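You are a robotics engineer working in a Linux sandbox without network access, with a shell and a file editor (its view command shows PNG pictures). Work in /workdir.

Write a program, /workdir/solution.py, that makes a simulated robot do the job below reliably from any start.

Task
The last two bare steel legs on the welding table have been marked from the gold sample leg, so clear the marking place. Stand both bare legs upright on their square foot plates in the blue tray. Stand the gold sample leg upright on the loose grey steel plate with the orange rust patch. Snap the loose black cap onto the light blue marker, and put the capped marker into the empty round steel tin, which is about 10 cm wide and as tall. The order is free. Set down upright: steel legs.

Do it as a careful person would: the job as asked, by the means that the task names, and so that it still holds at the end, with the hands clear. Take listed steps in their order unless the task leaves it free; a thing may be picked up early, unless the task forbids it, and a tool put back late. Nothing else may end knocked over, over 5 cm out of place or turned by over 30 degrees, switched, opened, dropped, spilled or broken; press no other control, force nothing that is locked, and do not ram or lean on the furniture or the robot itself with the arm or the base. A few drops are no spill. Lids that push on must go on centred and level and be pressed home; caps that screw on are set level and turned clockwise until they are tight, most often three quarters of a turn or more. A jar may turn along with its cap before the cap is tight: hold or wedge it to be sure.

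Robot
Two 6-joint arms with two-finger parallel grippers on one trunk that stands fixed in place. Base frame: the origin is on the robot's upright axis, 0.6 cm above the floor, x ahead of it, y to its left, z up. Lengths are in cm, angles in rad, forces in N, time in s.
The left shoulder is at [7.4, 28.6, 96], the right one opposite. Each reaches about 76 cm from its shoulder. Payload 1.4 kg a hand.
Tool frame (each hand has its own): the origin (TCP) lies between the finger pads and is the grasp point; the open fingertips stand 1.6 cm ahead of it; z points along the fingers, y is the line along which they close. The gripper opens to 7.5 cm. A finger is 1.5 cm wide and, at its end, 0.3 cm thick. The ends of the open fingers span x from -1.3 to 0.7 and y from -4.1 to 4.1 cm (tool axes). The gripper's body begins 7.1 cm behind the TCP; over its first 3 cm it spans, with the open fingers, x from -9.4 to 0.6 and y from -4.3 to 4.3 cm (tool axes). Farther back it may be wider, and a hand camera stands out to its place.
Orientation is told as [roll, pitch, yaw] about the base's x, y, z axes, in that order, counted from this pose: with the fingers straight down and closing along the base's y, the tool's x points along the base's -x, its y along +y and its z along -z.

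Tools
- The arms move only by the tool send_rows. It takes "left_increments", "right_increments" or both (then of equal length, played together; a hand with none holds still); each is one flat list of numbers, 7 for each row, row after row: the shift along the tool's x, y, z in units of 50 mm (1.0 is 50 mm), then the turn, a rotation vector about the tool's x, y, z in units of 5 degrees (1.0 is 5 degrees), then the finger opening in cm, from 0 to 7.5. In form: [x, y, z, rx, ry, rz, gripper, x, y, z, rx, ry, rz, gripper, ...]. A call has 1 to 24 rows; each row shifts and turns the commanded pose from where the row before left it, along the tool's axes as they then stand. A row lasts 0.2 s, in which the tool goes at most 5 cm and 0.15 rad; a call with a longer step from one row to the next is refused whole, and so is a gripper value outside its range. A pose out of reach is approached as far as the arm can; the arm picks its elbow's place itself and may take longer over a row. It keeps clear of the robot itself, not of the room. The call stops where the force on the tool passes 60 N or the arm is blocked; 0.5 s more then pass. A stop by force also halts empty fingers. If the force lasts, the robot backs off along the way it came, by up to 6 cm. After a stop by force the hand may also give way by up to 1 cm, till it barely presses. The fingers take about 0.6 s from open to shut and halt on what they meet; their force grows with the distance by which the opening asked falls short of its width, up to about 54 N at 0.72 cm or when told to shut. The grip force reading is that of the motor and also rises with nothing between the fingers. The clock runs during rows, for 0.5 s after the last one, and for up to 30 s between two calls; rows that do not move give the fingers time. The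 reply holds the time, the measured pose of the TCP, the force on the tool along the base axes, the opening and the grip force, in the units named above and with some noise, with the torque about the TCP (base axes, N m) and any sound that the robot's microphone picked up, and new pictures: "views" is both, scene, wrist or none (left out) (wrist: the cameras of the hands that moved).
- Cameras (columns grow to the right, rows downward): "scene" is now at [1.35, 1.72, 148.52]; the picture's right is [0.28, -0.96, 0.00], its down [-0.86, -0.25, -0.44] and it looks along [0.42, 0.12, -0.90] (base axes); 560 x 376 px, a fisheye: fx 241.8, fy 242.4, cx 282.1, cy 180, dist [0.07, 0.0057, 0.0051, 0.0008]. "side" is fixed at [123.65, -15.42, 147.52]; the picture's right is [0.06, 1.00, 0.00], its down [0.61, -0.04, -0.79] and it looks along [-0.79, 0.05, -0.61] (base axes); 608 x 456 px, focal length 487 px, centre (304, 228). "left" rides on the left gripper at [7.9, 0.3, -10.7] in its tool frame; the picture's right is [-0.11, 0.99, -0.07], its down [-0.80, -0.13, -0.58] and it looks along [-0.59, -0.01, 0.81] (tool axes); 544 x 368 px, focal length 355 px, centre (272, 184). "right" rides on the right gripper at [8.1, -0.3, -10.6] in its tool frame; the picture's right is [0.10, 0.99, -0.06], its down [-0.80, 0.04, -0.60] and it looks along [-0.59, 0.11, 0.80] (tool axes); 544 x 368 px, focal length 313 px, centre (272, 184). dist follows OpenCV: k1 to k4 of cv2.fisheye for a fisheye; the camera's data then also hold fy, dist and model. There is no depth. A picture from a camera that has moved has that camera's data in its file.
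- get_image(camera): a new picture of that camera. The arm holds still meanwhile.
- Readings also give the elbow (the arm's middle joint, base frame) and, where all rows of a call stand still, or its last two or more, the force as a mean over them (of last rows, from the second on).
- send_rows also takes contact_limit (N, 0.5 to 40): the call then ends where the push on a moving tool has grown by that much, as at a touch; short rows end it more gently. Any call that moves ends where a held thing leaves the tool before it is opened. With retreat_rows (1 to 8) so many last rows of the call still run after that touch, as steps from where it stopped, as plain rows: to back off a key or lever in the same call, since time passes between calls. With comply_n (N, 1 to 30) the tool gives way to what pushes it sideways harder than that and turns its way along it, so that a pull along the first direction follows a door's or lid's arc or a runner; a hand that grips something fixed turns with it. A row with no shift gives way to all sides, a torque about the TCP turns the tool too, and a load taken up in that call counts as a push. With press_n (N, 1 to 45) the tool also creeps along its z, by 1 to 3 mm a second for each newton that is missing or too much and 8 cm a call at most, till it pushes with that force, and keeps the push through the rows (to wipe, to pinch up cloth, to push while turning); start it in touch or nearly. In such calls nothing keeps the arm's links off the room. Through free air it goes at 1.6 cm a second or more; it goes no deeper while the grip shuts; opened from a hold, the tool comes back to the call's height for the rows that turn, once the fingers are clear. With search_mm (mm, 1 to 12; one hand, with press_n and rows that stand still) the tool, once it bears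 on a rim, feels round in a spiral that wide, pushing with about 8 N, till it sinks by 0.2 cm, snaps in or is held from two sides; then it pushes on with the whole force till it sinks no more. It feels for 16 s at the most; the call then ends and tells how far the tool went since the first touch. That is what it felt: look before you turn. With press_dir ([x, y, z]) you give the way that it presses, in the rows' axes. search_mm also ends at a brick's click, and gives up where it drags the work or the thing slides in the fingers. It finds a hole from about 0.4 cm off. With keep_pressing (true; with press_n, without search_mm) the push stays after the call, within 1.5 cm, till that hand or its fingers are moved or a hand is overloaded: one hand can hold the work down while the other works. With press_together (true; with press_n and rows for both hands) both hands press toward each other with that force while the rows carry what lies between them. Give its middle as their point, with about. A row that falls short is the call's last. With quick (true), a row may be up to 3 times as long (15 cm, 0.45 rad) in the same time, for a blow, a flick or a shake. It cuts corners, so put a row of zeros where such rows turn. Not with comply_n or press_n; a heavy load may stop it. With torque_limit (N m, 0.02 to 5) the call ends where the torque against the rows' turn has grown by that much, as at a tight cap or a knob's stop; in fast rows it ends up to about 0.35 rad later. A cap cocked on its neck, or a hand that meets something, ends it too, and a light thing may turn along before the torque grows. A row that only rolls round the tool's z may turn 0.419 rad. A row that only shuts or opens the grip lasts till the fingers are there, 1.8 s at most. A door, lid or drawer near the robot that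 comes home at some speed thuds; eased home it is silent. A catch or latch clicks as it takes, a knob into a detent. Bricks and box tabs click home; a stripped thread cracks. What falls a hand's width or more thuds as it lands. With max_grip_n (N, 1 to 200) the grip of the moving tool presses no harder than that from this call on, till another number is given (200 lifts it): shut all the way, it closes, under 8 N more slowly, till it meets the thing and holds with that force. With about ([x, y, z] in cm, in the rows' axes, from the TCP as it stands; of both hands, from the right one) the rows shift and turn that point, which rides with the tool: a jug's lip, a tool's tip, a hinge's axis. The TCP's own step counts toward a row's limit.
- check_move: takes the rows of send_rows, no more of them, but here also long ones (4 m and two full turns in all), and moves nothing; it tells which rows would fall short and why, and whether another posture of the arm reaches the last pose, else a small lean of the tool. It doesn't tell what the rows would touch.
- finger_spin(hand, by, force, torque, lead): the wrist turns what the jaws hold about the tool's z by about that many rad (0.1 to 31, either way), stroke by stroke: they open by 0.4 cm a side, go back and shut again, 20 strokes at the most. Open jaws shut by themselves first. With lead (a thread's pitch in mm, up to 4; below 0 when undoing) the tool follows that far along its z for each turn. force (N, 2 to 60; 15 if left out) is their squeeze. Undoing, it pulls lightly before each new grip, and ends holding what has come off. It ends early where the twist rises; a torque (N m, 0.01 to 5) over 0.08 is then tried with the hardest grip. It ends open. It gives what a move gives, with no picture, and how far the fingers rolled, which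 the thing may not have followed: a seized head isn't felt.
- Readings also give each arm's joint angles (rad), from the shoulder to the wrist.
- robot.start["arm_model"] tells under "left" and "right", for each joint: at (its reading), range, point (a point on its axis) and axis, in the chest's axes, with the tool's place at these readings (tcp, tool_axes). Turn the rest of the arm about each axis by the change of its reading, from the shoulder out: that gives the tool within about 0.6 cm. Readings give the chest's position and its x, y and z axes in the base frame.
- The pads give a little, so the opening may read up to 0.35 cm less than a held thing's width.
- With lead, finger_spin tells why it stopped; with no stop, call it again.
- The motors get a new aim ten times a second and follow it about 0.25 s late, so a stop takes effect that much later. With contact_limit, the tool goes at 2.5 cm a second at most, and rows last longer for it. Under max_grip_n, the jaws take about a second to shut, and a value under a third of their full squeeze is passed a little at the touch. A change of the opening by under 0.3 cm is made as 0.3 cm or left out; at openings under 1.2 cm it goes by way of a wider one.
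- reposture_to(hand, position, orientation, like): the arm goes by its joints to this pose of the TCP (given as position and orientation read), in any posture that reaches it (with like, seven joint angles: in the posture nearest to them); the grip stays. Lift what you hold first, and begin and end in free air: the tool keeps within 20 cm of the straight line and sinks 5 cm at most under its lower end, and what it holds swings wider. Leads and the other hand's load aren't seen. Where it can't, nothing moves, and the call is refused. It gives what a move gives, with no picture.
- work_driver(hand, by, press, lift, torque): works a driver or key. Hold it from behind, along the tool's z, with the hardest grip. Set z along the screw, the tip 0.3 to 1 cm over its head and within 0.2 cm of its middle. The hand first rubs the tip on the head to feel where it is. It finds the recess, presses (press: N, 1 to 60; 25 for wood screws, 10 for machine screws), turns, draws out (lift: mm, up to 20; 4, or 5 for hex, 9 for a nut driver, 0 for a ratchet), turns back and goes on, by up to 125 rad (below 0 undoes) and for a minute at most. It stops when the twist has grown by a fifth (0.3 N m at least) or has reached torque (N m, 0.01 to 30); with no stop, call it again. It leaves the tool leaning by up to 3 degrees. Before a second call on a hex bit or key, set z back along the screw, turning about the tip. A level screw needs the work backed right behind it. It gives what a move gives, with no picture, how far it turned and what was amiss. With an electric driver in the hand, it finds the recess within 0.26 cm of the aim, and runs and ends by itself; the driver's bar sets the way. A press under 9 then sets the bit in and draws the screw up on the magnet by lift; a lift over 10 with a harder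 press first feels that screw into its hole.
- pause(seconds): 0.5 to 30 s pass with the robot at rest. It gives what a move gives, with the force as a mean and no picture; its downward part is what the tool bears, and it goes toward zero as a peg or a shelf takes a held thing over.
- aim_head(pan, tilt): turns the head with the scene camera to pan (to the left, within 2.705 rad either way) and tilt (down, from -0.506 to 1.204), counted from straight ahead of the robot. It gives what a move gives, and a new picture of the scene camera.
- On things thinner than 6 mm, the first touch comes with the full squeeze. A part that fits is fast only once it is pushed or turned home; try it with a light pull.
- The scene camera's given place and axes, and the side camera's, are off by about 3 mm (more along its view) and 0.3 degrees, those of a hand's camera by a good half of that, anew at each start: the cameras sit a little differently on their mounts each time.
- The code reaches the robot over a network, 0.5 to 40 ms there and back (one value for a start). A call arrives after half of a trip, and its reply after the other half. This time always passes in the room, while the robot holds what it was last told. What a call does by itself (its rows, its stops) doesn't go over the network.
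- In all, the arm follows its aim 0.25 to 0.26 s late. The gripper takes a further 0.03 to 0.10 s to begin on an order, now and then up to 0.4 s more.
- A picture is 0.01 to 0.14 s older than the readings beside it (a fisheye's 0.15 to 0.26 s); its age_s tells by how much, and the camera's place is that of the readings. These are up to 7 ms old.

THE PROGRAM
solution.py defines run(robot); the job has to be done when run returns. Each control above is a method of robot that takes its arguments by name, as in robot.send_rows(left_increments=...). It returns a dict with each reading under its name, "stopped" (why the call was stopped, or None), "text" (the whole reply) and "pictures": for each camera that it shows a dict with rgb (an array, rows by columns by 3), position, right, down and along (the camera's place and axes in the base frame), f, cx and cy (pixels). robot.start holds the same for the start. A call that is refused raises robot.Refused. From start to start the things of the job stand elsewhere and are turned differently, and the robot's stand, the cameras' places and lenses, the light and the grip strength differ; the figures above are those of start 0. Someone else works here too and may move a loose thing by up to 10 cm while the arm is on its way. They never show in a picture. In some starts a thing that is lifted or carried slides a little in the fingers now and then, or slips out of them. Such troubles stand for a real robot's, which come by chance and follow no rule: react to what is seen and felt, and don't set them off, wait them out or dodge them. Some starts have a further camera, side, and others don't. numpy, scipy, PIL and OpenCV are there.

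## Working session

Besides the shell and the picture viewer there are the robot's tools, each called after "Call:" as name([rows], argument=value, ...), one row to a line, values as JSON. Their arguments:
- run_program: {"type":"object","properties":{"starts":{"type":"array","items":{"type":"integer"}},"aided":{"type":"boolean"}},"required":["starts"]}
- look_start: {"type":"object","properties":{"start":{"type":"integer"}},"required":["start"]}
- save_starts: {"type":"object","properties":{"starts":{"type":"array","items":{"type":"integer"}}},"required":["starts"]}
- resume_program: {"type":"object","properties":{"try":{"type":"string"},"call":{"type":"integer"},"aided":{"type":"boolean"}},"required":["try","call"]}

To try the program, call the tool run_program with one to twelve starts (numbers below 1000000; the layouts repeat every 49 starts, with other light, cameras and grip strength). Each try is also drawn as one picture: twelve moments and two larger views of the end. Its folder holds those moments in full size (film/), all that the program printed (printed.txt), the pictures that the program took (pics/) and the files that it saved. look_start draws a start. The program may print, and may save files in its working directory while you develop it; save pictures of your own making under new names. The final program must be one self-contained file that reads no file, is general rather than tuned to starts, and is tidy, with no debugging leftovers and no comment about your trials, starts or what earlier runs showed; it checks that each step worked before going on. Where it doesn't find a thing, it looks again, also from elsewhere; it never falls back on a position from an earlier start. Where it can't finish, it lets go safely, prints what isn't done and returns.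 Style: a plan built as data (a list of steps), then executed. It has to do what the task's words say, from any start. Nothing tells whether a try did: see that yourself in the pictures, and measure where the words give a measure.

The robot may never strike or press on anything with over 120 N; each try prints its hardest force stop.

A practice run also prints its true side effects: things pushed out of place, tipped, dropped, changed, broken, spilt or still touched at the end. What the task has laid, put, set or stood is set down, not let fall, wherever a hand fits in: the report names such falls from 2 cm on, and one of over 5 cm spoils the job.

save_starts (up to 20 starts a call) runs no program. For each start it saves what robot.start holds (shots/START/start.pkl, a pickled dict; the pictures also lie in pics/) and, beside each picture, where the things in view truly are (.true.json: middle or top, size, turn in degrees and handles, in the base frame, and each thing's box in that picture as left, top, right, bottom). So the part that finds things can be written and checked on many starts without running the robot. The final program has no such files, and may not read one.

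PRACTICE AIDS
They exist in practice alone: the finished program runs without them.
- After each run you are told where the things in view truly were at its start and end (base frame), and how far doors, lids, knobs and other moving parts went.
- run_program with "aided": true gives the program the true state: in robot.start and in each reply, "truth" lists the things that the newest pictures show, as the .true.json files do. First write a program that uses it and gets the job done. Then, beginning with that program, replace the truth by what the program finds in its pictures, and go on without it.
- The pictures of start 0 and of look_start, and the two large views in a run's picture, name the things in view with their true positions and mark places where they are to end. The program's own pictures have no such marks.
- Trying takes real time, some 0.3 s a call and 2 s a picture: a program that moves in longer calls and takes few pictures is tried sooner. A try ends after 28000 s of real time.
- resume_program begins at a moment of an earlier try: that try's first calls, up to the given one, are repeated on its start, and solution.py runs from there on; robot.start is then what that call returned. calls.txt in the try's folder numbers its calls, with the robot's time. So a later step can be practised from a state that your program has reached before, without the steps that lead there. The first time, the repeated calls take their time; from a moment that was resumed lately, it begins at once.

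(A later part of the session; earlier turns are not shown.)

View /workdir/tmp/m.jpg

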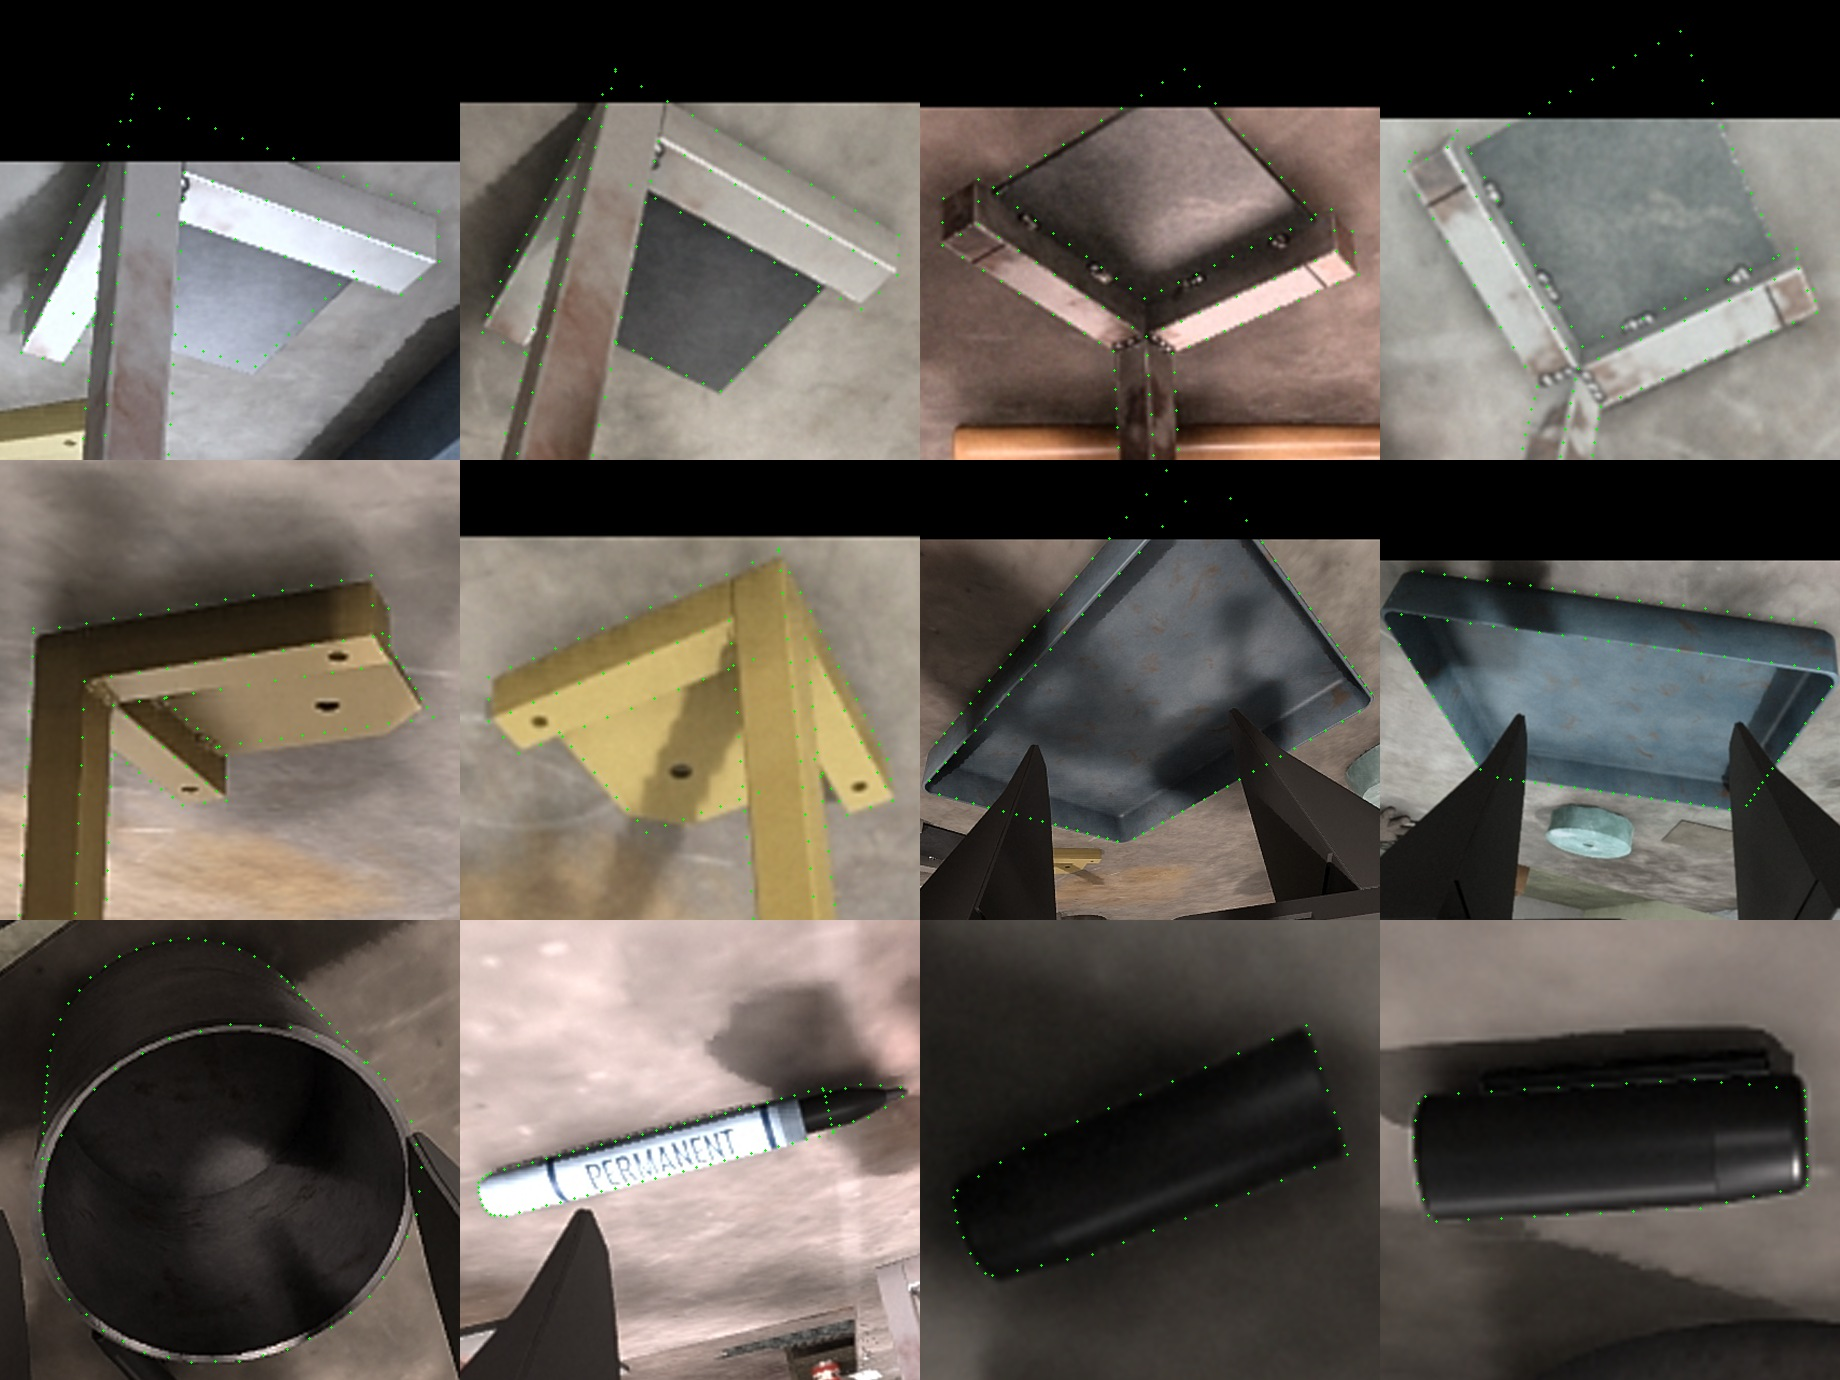

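```bash
cd /workdir && ls -la . src dev exp && cat src/00_head.py src/10_geometry.py
```

```text
.:
total 60
drwxr-xr-x 10 agent agent  4096 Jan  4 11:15 .
drwxr-xr-x 22 root  root   4096 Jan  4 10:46 ..
drwxr-xr-x  2 agent agent  4096 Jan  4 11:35 dev
drwxr-xr-x  2 agent agent  4096 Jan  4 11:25 exp
drwxr-xr-x  2 agent agent  4096 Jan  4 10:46 pics
drwxr-xr-x 17 agent agent  4096 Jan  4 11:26 runs
drwxr-xr-x 54 agent agent  4096 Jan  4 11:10 shots
-rw-r--r--  1 agent agent 18676 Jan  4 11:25 solution.py
drwxr-xr-x  2 agent agent  4096 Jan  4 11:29 src
drwxr-xr-x  3 agent agent  4096 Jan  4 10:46 start0
drwxr-xr-x  2 agent agent  4096 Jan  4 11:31 tmp

dev:
total 40
drwxr-xr-x  2 agent agent 4096 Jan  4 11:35 .
drwxr-xr-x 10 agent agent 4096 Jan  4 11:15 ..
-rw-r--r--  1 agent agent 4983 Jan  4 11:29 cal.py
-rw-r--r--  1 agent agent 2152 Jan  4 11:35 cal2.py
-rw-r--r--  1 agent agent 1924 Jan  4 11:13 geo.py
-rw-r--r--  1 agent agent  761 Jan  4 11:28 load.py
-rw-r--r--  1 agent agent  322 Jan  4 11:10 truth.py
-rw-r--r--  1 agent agent  945 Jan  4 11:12 viz.py
-rw-r--r--  1 agent agent 1641 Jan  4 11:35 zoom.py

exp:
total 32
drwxr-xr-x  2 agent agent 4096 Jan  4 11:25 .
drwxr-xr-x 10 agent agent 4096 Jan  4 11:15 ..
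-rw-r--r--  1 agent agent 4168 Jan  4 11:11 base.py
-rw-r--r--  1 agent agent 2256 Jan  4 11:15 bot2.py
-rw-r--r--  1 agent agent 1659 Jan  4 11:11 e1.py
-rw-r--r--  1 agent agent 2220 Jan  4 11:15 e2.py
-rw-r--r--  1 agent agent 2410 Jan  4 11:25 e3.py

src:
total 40
drwxr-xr-x  2 agent agent 4096 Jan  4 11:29 .
drwxr-xr-x 10 agent agent 4096 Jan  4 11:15 ..
-rw-r--r--  1 agent agent  377 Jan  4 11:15 00_head.py
-rw-r--r--  1 agent agent 6648 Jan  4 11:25 10_geometry.py
-rw-r--r--  1 agent agent 6985 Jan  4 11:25 20_space.py
-rw-r--r--  1 agent agent 4323 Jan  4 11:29 25_things.py
-rw-r--r--  1 agent agent 1624 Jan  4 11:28 30_view.py
"""Clear the marking place: legs into the tray and onto the plate, capped marker into the tin."""

from dataclasses import dataclass, field

import cv2
import numpy as np
from numpy.linalg import inv, norm
from scipy import ndimage
from scipy.spatial.transform import Rotation

SIDES = ("left", "right")
UP = np.array([0.0, 0.0, 1.0])
FINGERS_DOWN = np.diag([-1.0, 1.0, -1.0])


# ---------------------------------------------------------------- geometry

def turn(vector):
    """Rotation matrix of a rotation vector."""
    return cv2.Rodrigues(np.array(vector, float))[0]


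def turn_vector(rotation):
    return Rotation.from_matrix(rotation).as_rotvec()


def frame(place=(0, 0, 0), rotation=None):
    pose = np.eye(4)
    pose[:3, 3] = place
    if rotation is not None:
        pose[:3, :3] = rotation
    return pose


def flat(x, y, z, yaw):
    return frame((x, y, z), turn((0, 0, yaw)))


def yaw_of(pose):
    return np.arctan2(pose[..., 1, 0], pose[..., 0, 0])


def shifted(pose, shift):
    """The pose moved along the base axes."""
    pose = pose.copy()
    pose[..., :3, 3] += shift
    return pose


def apply(pose, points):
    """Points (n, 3) carried by one pose or by a stack of poses."""
    return np.asarray(points) @ np.swapaxes(pose[..., :3, :3], -1, -2) + pose[..., None, :3, 3]


def unit(vectors):
    return vectors / np.maximum(norm(vectors, axis=-1, keepdims=True), 1e-9)


def dot(a, b):
    return (a * b).sum(-1)


def wrap(angle, period=2 * np.pi):
    return (angle + period / 2) % period - period / 2


def apart(a, b):
    """Distance and angle between two poses."""
    return norm(a[:3, 3] - b[:3, 3]), norm(turn_vector(a[:3, :3].T @ b[:3, :3]))


def blend(a, b, part):
    """The pose that lies this part of the way from a to b."""
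    vector = turn_vector(a[:3, :3].T @ b[:3, :3])
    return frame(a[:3, 3] + part * (b[:3, 3] - a[:3, 3]), a[:3, :3] @ turn(part * vector))


def straight(a, b, step):
    """Poses after a, up to b, at most step cm (and step / 30 rad) apart."""
    distance, angle = apart(a, b)
    count = int(max(distance, 30 * angle) / step) + 1
    return np.array([blend(a, b, (i + 1) / count) for i in range(count)])


def grid(*axes):
    return np.stack(np.meshgrid(*axes, indexing="ij"), -1).reshape(-1, len(axes))


def span(reach, step):
    return step * np.arange(-round(reach / step), round(reach / step) + 1)


def hand_pose(place, heading, tilt=0.0, lean=0.0):
    """Fingers down, then tilted toward the heading and leant to its left; takes stacks too."""
    turns = np.stack(np.broadcast_arrays(heading, lean, np.negative(tilt)), -1)
    pose = np.tile(np.eye(4), turns.shape[:-1] + (1, 1))
    pose[..., :3, :3] = Rotation.from_euler("ZXY", turns).as_matrix() @ FINGERS_DOWN
    return shifted(pose, place)


def hand_turns(pose):
    """Heading, tilt and lean of a tool pose."""
    heading, lean, tilt = Rotation.from_matrix(pose[..., :3, :3] @ FINGERS_DOWN).as_euler("ZXY").T
    return heading, -tilt, lean


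def read_pose(reading, side):
    rotation = Rotation.from_euler("xyz", reading[side + "_orientation"]).as_matrix()
    return frame(reading[side + "_position"], rotation @ FINGERS_DOWN)


class Kinematics:
    """Closed-form kinematics of an arm. Its angles are azimuth, shoulder, elbow,
    wrist pitch, wrist swing and roll; the methods also take stacks."""

    def __init__(self, start, side):
        model = start["arm_model"][side]
        real = norm(model["axis"], axis=1) > 0.5
        axes, points = np.array(model["axis"])[real], np.array(model["point"])[real]
        points = points + start["chest position"]
        tool = frame(np.add(model["tcp"], start["chest position"]),
                     Rotation.from_matrix(np.transpose(model["tool_axes"])).as_matrix())
        wrist = points[5] + dot(points[4] - points[5], axes[5]) * axes[5]
        self.base = np.array([*points[0, :2], points[1, 2]])
        self.offset = norm(points[1] - self.base)
        self.upper, self.fore = norm(np.diff(points[1:4], axis=0), axis=1)
        self.neck = norm(wrist - points[3])
        self.wrist = apply(inv(tool), [wrist])[0]
        now = self.angles(tool)
        across = np.array([-np.sin(now[0]), np.cos(now[0]), 0])
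        own_axes = [UP, across, across, across, np.cross(wrist - points[3], across), tool[:3, 2]]
        travel = (np.array(model["range"]) - np.array(model["at"])[:, None])[real]
        self.limits = np.sort(now[:, None] + np.sign(dot(axes, own_axes))[:, None] * travel)
        self.limits[2, 0] = 0.15

    def angles(self, pose):
        """Angles for a tool pose; out of reach, the elbow's angle is 0."""
        along = pose[..., :3, 2]
        wrist = pose[..., :3, :3] @ self.wrist + pose[..., :3, 3] - self.base
        azimuth = np.arctan2(wrist[..., 1], wrist[..., 0])
        out = unit(wrist * (1, 1, 0))
        across = np.cross(UP, out)
        neck = unit(along - dot(along, across)[..., None] * across)
        hinge = np.cross(neck, across)
        roll = np.arctan2(-dot(hinge, pose[..., :3, 1]), dot(hinge, pose[..., :3, 0]))
        chord = wrist - self.neck * neck - self.offset * out
        cosine = (dot(chord, chord) - self.upper ** 2 - self.fore ** 2) / (2 * self.upper * self.fore)
        elbow = np.arccos(np.clip(cosine, -1, 1))
        shoulder = (np.arctan2(dot(chord, out), chord[..., 2])
                    - np.arctan2(self.fore * np.sin(elbow), self.upper + self.fore * np.cos(elbow)))
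        pitch = wrap(np.arctan2(dot(neck, out), neck[..., 2]) - shoulder - elbow)
        swing = np.arcsin(np.clip(dot(along, across), -1, 1))
        return np.stack([azimuth, shoulder, elbow, pitch, swing, wrap(roll + np.pi)], -1)

    def chain(self, angles):
        """Shoulder, elbow, pitch joint and wrist points, the swing axis and the tool pose."""
        azimuth, shoulder, elbow, pitch, swing, roll = np.moveaxis(np.asarray(angles), -1, 0)[..., None]
        out = np.concatenate([np.cos(azimuth), np.sin(azimuth), 0 * azimuth], -1)
        across = np.cross(UP, out)
        points, slope = [self.base + self.offset * out], 0
        for length, bend in ((self.upper, shoulder), (self.fore, elbow), (self.neck, pitch)):
            slope = slope + bend
            link = np.sin(slope) * out + np.cos(slope) * UP
            points.append(points[-1] + length * link)
        hinge = np.cross(link, across)
        z = np.cos(swing) * link + np.sin(swing) * across
        x = -np.cos(roll) * hinge - np.sin(roll) * np.cross(z, hinge)
        pose = np.zeros(z.shape[:-1] + (4, 4))
        pose[..., :3, :3] = np.stack([x, np.cross(z, x), z], -1)
        pose[..., :3, 3] = points[-1] - pose[..., :3, :3] @ self.wrist
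        pose[..., 3, 3] = 1
        return points, hinge, pose

    def pose(self, angles):
        return self.chain(angles)[2]

    def margin(self, angles):
        """How far the tightest joint is from its limit; below 0 the pose can't be had."""
        return np.minimum(angles - self.limits[:, 0], self.limits[:, 1] - angles).min(-1)
```

```bash
cd /workdir && cat src/20_space.py src/25_things.py src/30_view.py
```

```text
# ---------------------------------------------------------------- shapes and free space

@dataclass
class Solid:
    """A box, with its upright corners rounded; with a wall, a tube open at both ends."""
    pose: np.ndarray
    half: np.ndarray
    corner: float = 0.0
    wall: float = 0.0

    def at(self, pose):
        return Solid(pose @ self.pose, self.half, self.corner, self.wall)

    def distance(self, points):
        beyond = abs((points - self.pose[:3, 3]) @ self.pose[:3, :3]) - self.half
        around = corner_distance(beyond[..., 0] + self.corner, beyond[..., 1] + self.corner) - self.corner
        if self.wall:
            around = abs(around + self.wall / 2) - self.wall / 2
        return corner_distance(around, beyond[..., 2])

    def hides(self, points, eye):
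        """Whether the box lies between the eye and each point."""
        origin = (eye - self.pose[:3, 3]) @ self.pose[:3, :3]
        rays = (points - eye) @ self.pose[:3, :3] + 1e-9
        low, high = (0.03 - self.half - origin) / rays, (self.half - 0.03 - origin) / rays
        enter, leave = np.minimum(low, high).max(-1), np.maximum(low, high).min(-1)
        return (enter < leave) & (enter < 1) & (leave > 0)


def corner_distance(a, b):
    return np.hypot(np.maximum(a, 0), np.maximum(b, 0)) + np.minimum(np.maximum(a, b), 0)


def block(low, high, corner=0.0, wall=0.0):
    return Solid(frame(np.add(low, high) / 2), np.subtract(high, low) / 2, corner, wall)


def beads(a, b, count):
    """A row of balls (x, y, z, radius) from a to b."""
    return np.linspace(a, b, count)


def clearance(balls, solids, floor=-np.inf):
    """Least gap between each set of balls and the solids or the floor."""
    gaps = balls[..., 2] - floor
    for solid in solids:
        gaps = np.minimum(gaps, solid.distance(balls[..., :3]))
    return (gaps - balls[..., 3]).min(-1)


def carried(pose, balls):
    centres = apply(pose, balls[:, :3])
    return np.concatenate([centres, np.broadcast_to(balls[:, 3:], centres.shape[:-1] + (1,))], -1)


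SHELF = block((-10, -42.5, 77), (16.3, 42.5, 85.8))
TRUNK = [SHELF, block((-7, -3, 85), (-1, 3, 160), 3),
         block((2, 26, 85), (10, 34, 100), 4), block((2, -34, 85), (10, -26, 100), 4)]
FINGER_BALLS = np.array([
    (-0.2, 0.15, 0.85, 0.75), (-0.6, 0.3, -0.7, 1.3), (-0.4, 0.6, -2.6, 1.3), (-2.5, 0.6, -2.8, 1.4),
    (-0.6, 1.5, -5.2, 1.8), (-3.2, 1.5, -5.0, 1.8), (-5.8, 1.5, -5.6, 1.7), (-8.3, 1.5, -6.3, 1.6)])
PALM_BALLS = np.vstack([
    grid((-7.8, -4.4, -1.0), (-2.8, 0, 2.8), [-8.3], [1.9]),
    beads((-4.4, 0, -11, 3.2), (-4.4, 0, -18, 3.3), 3),
    beads((1, 0, -12, 1.0), (6, 0, -12, 1.0), 3), (8.9, 0, -11.9, 2.1)])


def hand_balls(opening):
    finger = FINGER_BALLS + (0, opening / 2, 0, 0)
    return np.vstack([finger, finger * (1, -1, 1, 1), PALM_BALLS])


def link_balls(kinematics, angles):
    """Balls that cover the arm from the middle of the upper arm to the wrist's motor."""
    (shoulder, elbow, pitch, wrist), hinge, _ = kinematics.chain(angles)
    centres = [shoulder + part * (elbow - shoulder) for part in (0.55, 0.8)]
    centres += [elbow + part * (pitch - elbow) for part in (0, 0.25, 0.5, 0.75, 1)]
    centres = np.stack(centres + [wrist + 6.5 * hinge], -2)
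    radii = np.array([4.0, 4.5, 8.0, 7.5, 6.0, 5.0, 4.6, 4.0])[:, None]
    return np.concatenate([centres, np.broadcast_to(radii, centres.shape[:-1] + (1,))], -1)


@dataclass
class Space:
    """Where one arm, with this opening and load, may go among the solids."""
    kinematics: Kinematics
    solids: list
    table: float
    opening: float = 7.5
    load: np.ndarray = None

    def room(self, poses, joint_margin=0.06):
        """Clearance of arm and hand at each tool pose; -9 where the arm can't take it."""
        angles = self.kinematics.angles(poses)
        able = self.kinematics.margin(angles) > joint_margin
        hand = carried(poses[able], hand_balls(self.opening))
        links = link_balls(self.kinematics, angles[able])
        gaps = clearance(np.concatenate([hand, links], -2), self.solids, self.table)
        if self.load is not None:
            load = carried(poses[able], self.load)
            gaps = np.minimum(gaps, clearance(load, self.solids, self.table))
            hand = np.concatenate([hand, load], -2)
        shoulder, elbow = (point[:, None] for point in self.kinematics.chain(angles[able])[0][:2])
        offsets, upper = hand[..., :3] - shoulder, elbow - shoulder
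        part = np.clip(dot(offsets, upper) / dot(upper, upper), 0, 1)[..., None]
        own = (norm(offsets - part * upper, axis=-1) - hand[..., 3] - 3.5).min(-1)
        result = np.full(len(poses), -9.0)
        result[able] = np.minimum(gaps, own)
        return result

    def polar(self, pose):
        x, y, _ = pose[:3, 3] - self.kinematics.base
        heading, tilt, lean = hand_turns(pose)
        azimuth = np.arctan2(y, x)
        return np.array([np.hypot(x, y), azimuth, pose[2, 3], wrap(heading - azimuth), tilt, lean])

    def through(self, stations):
        """Tool poses about 2 cm apart along the polar stations."""
        states = [stations[:1]]
        for a, b in zip(stations, stations[1:]):
            reach, azimuth, rise, heading, tilt, lean = b - a
            length = max(norm([reach, azimuth * max(a[0], b[0]), rise]),
                         28 * norm([azimuth + heading, abs(tilt) + abs(lean)]))
            states.append(np.linspace(a, b, int(length / 2) + 2)[1:])
        reach, azimuth, z, heading, tilt, lean = np.vstack(states).T
        x, y, _ = self.kinematics.base
        place = np.c_[x + reach * np.cos(azimuth), y + reach * np.sin(azimuth), z]
        return hand_pose(place, heading + azimuth, tilt, lean)

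    def route(self, start, goal, gap=2.5, level=False, tries=400):
        """A short free way as tool poses, or None. A level one keeps the tilt and stays low."""
        ends = self.room(np.array([start, goal]), -1)
        slack = min(0.04, self.kinematics.margin(self.kinematics.angles(start)) - 0.02)
        a, b = self.polar(start), self.polar(goal)
        chance = np.random.default_rng(0)
        spread = (8, 0.25, 3, 0.6, 0, 0) if level else (8, 0.25, 9, 0.5, 0.4, 0.1)
        detours = chance.normal(size=(tries, 3, 6)) * 0.6 + chance.normal(size=(tries, 1, 6)) * 0.8
        detours *= np.linspace(0, 1.6, tries)[:, None, None] * spread
        detours[..., 2] = abs(detours[..., 2])
        for detour in detours:
            poses = self.through(np.vstack([a, a + np.outer((0.12, 0.5, 0.88), b - a) + detour, b]))
            angles = self.kinematics.angles(poses)
            if self.kinematics.margin(angles).min() < slack or abs(np.diff(angles, axis=0)).max() > 0.3:
                continue
            steps = np.arange(len(poses))
            needed = np.minimum(gap, np.minimum(ends[0] + 0.15 * steps, ends[1] + 0.15 * steps[::-1]) - 0.4)
            if (self.room(poses, -1) >= needed).all():
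                return poses
        return None


# ---------------------------------------------------------------- the things of the job
# An upright thing's origin is the middle of its underside. A leg's post stands on its
# (-x, -y) corner. Marker and cap have theirs mid-axis, with x toward the tip or the mouth.

def pieces(*chains, length=1.6):
    """The polylines cut into pieces (n, 2, 3) of about this length."""
    found = []
    for chain in chains:
        for a, b in zip(chain, chain[1:]):
            points = np.linspace(a, b, max(1, round(norm(np.subtract(b, a)) / length)) + 1)
            found += zip(points, points[1:])
    return np.array(found)


def rectangle(x, y, z, corner):
    return [[(sign * x, corner - y, z), (sign * x, y - corner, z)] for sign in (-1, 1)] + \
           [[(corner - x, sign * y, z), (x - corner, sign * y, z)] for sign in (-1, 1)]


def unhidden(edges, solids, eye):
    middles = edges.mean(1)
    return edges[~np.any([solid.hides(middles, eye) for solid in solids], 0)]


POST = np.array([-4.0, -4.0, 0.0])
LEG_HEIGHT = 17.8
LEG_SOLIDS = [block((-4.8, -4.8, 0), (-3.2, -3.2, LEG_HEIGHT)), block((-4.8, -4.8, 0), (4.8, -3.2, 1.8)),
              block((-4.8, -4.8, 0), (-3.2, 4.8, 1.8)), block((-4.8, -4.8, 0), (4.2, 4.2, 0.2))]
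LEG_HALF_EDGES = pieces(
    [(-3.2, -4.8, 17.8), (-3.2, -4.8, 1.8), (4.8, -4.8, 1.8), (4.8, -3.2, 1.8), (-3.2, -3.2, 1.8)],
    [(-4.8, -4.8, 17.8), (-3.2, -4.8, 17.8), (-3.2, -3.2, 17.8)],
    [(-4.8, -4.8, 0.1), (4.8, -4.8, 0.1), (4.8, -4.8, 1.8)],
    [(-3.2, -3.2, 0.2), (4.8, -3.2, 0.2), (4.8, -3.2, 1.8)], [(4.2, -3.2, 0.1), (4.2, 4.2, 0.1)])
LEG_EDGES = np.vstack([LEG_HALF_EDGES, LEG_HALF_EDGES[..., [1, 0, 2]], pieces(
    [(-4.8, -4.8, 0), (-4.8, -4.8, 17.8)], [(-3.2, -3.2, 1.8), (-3.2, -3.2, 17.8)])])
TRAY_FLOOR = 0.3
TRAY_SOLIDS = [block((-15, -12, 0), (15, -11.7, 4)), block((-15, 11.7, 0), (15, 12, 4)),
               block((-15, -12, 0), (-14.7, 12, 4)), block((14.7, -12, 0), (15, 12, 4))]
TRAY_EDGES = pieces(*rectangle(14.95, 11.95, 4, 1.5), *rectangle(15, 12, 0, 1.5), length=3)
PLATE_TOP = 0.5
PLATE_SOLIDS = [block((-7.5, -5.5, 0), (7.5, 5.5, PLATE_TOP))]
PLATE_EDGES = pieces(*rectangle(7.5, 5.5, PLATE_TOP, 0.2), length=2)
TIN_RADIUS, TIN_HEIGHT, TIN_FLOOR = 5.0, 10.0, 0.7
TIN_SOLIDS = [block((-5, -5, 0), (5, 5, TIN_HEIGHT), TIN_RADIUS, 0.4)]
MARKER_HALF, MARKER_RADIUS, SHOULDER = 6.3, 0.65, 3.9
CAP_HALF, CAP_RADIUS = 2.3, 0.75


def tin_outline(eye):
    facing = np.arctan2(eye[1], eye[0])
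    limb = np.arccos(min(1, TIN_RADIUS / max(norm(eye[:2]), 0.1)))

    def arc(half_angle, count, z):
        angles = facing + np.linspace(-half_angle, half_angle, count + 1)
        return np.c_[TIN_RADIUS * np.cos(angles), TIN_RADIUS * np.sin(angles), 0 * angles + z]

    chains = [arc(np.pi, 22, TIN_HEIGHT)]
    if limb > 0.5:
        chains += [arc(limb, 9, 0), *zip(arc(limb, 1, 0), arc(limb, 1, TIN_HEIGHT))]
    return pieces(*chains)


def turned_outline(profile, eye, ends):
    """Silhouette of a profile of (x, radius) round the x axis, run so that its inside
    lies on one hand throughout; ends tells which of the two ends to draw."""
    toward = unit(eye * (0, 1, 1))
    beside = np.cross(toward, (1, 0, 0))
    chains = [[(x, 0, 0) + radius * beside for x, radius in profile],
              [(x, 0, 0) - radius * beside for x, radius in profile[::-1]]]
    for sign in ends:
        x, radius = profile[0 if sign < 0 else -1]
        bulge = -toward if sign * (eye[0] - x) > 0 else toward
        chains.append([(x, 0, 0) + radius * (np.cos(a) * sign * beside + np.sin(a) * bulge)
                       for a in np.linspace(0.5, np.pi - 0.5, 4)])
    return pieces(*chains, length=0.8)


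def marker_outline(eye):
    barrel = turned_outline([(-MARKER_HALF, 0.55), (-6.0, MARKER_RADIUS), (SHOULDER, MARKER_RADIUS)], eye, (-1, 1))
    nose = turned_outline([(SHOULDER + 0.2, 0.5), (5.0, 0.48), (6.1, 0.14)], eye, ())
    return np.vstack([barrel, nose])


def cap_outline(eye):
    return turned_outline([(-CAP_HALF, 0.55), (-1.0, CAP_RADIUS), (CAP_HALF, CAP_RADIUS)], eye, (-1, 1))


OUTLINES = {"leg": lambda eye: unhidden(LEG_EDGES, LEG_SOLIDS[:3], eye),
            "tray": lambda eye: unhidden(TRAY_EDGES, TRAY_SOLIDS, eye),
            "plate": lambda eye: PLATE_EDGES, "tin": tin_outline, "marker": marker_outline, "cap": cap_outline}


# ---------------------------------------------------------------- pictures

class View:
    """A picture with its camera's model."""

    def __init__(self, picture):
        self.rgb = np.asarray(picture["rgb"], np.float32)
        axes = np.c_[picture["right"], picture["down"], picture["along"]]
        self.pose = frame(picture["position"], Rotation.from_matrix(axes).as_matrix())
        self.focal = np.array([picture["f"], picture.get("fy", picture["f"])])
        self.centre = np.array([picture["cx"], picture["cy"]]) - 0.5
        self.fisheye = picture["dist"] if picture.get("model") == "fisheye" else None

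    def pixels(self, points, pose=None):
        pose = self.pose if pose is None else pose
        local = (points - pose[:3, 3]) @ pose[:3, :3]
        if self.fisheye is None:
            gain = 1 / np.maximum(local[..., 2], 0.1)
        else:
            radius = np.hypot(local[..., 0], local[..., 1]) + 1e-9
            angle = np.arctan2(radius, local[..., 2])
            gain = angle * np.polyval([*self.fisheye[::-1], 1], angle * angle) / radius
        return local[..., :2] * gain[..., None] * self.focal + self.centre

    def colours(self, points):
        return sample(self.rgb, self.pixels(points))


def sample(image, pixels):
    """Bilinear values of an image at any array of pixels; zero outside."""
    rows = np.clip(pixels, -9, 9999).astype(np.float32).reshape(-1, pixels.shape[-2], 2)
    values = [cv2.remap(image, rows[i:i + 30000], None, cv2.INTER_LINEAR) for i in range(0, len(rows), 30000)]
    return np.concatenate(values).reshape(pixels.shape[:-1] + image.shape[2:])
```

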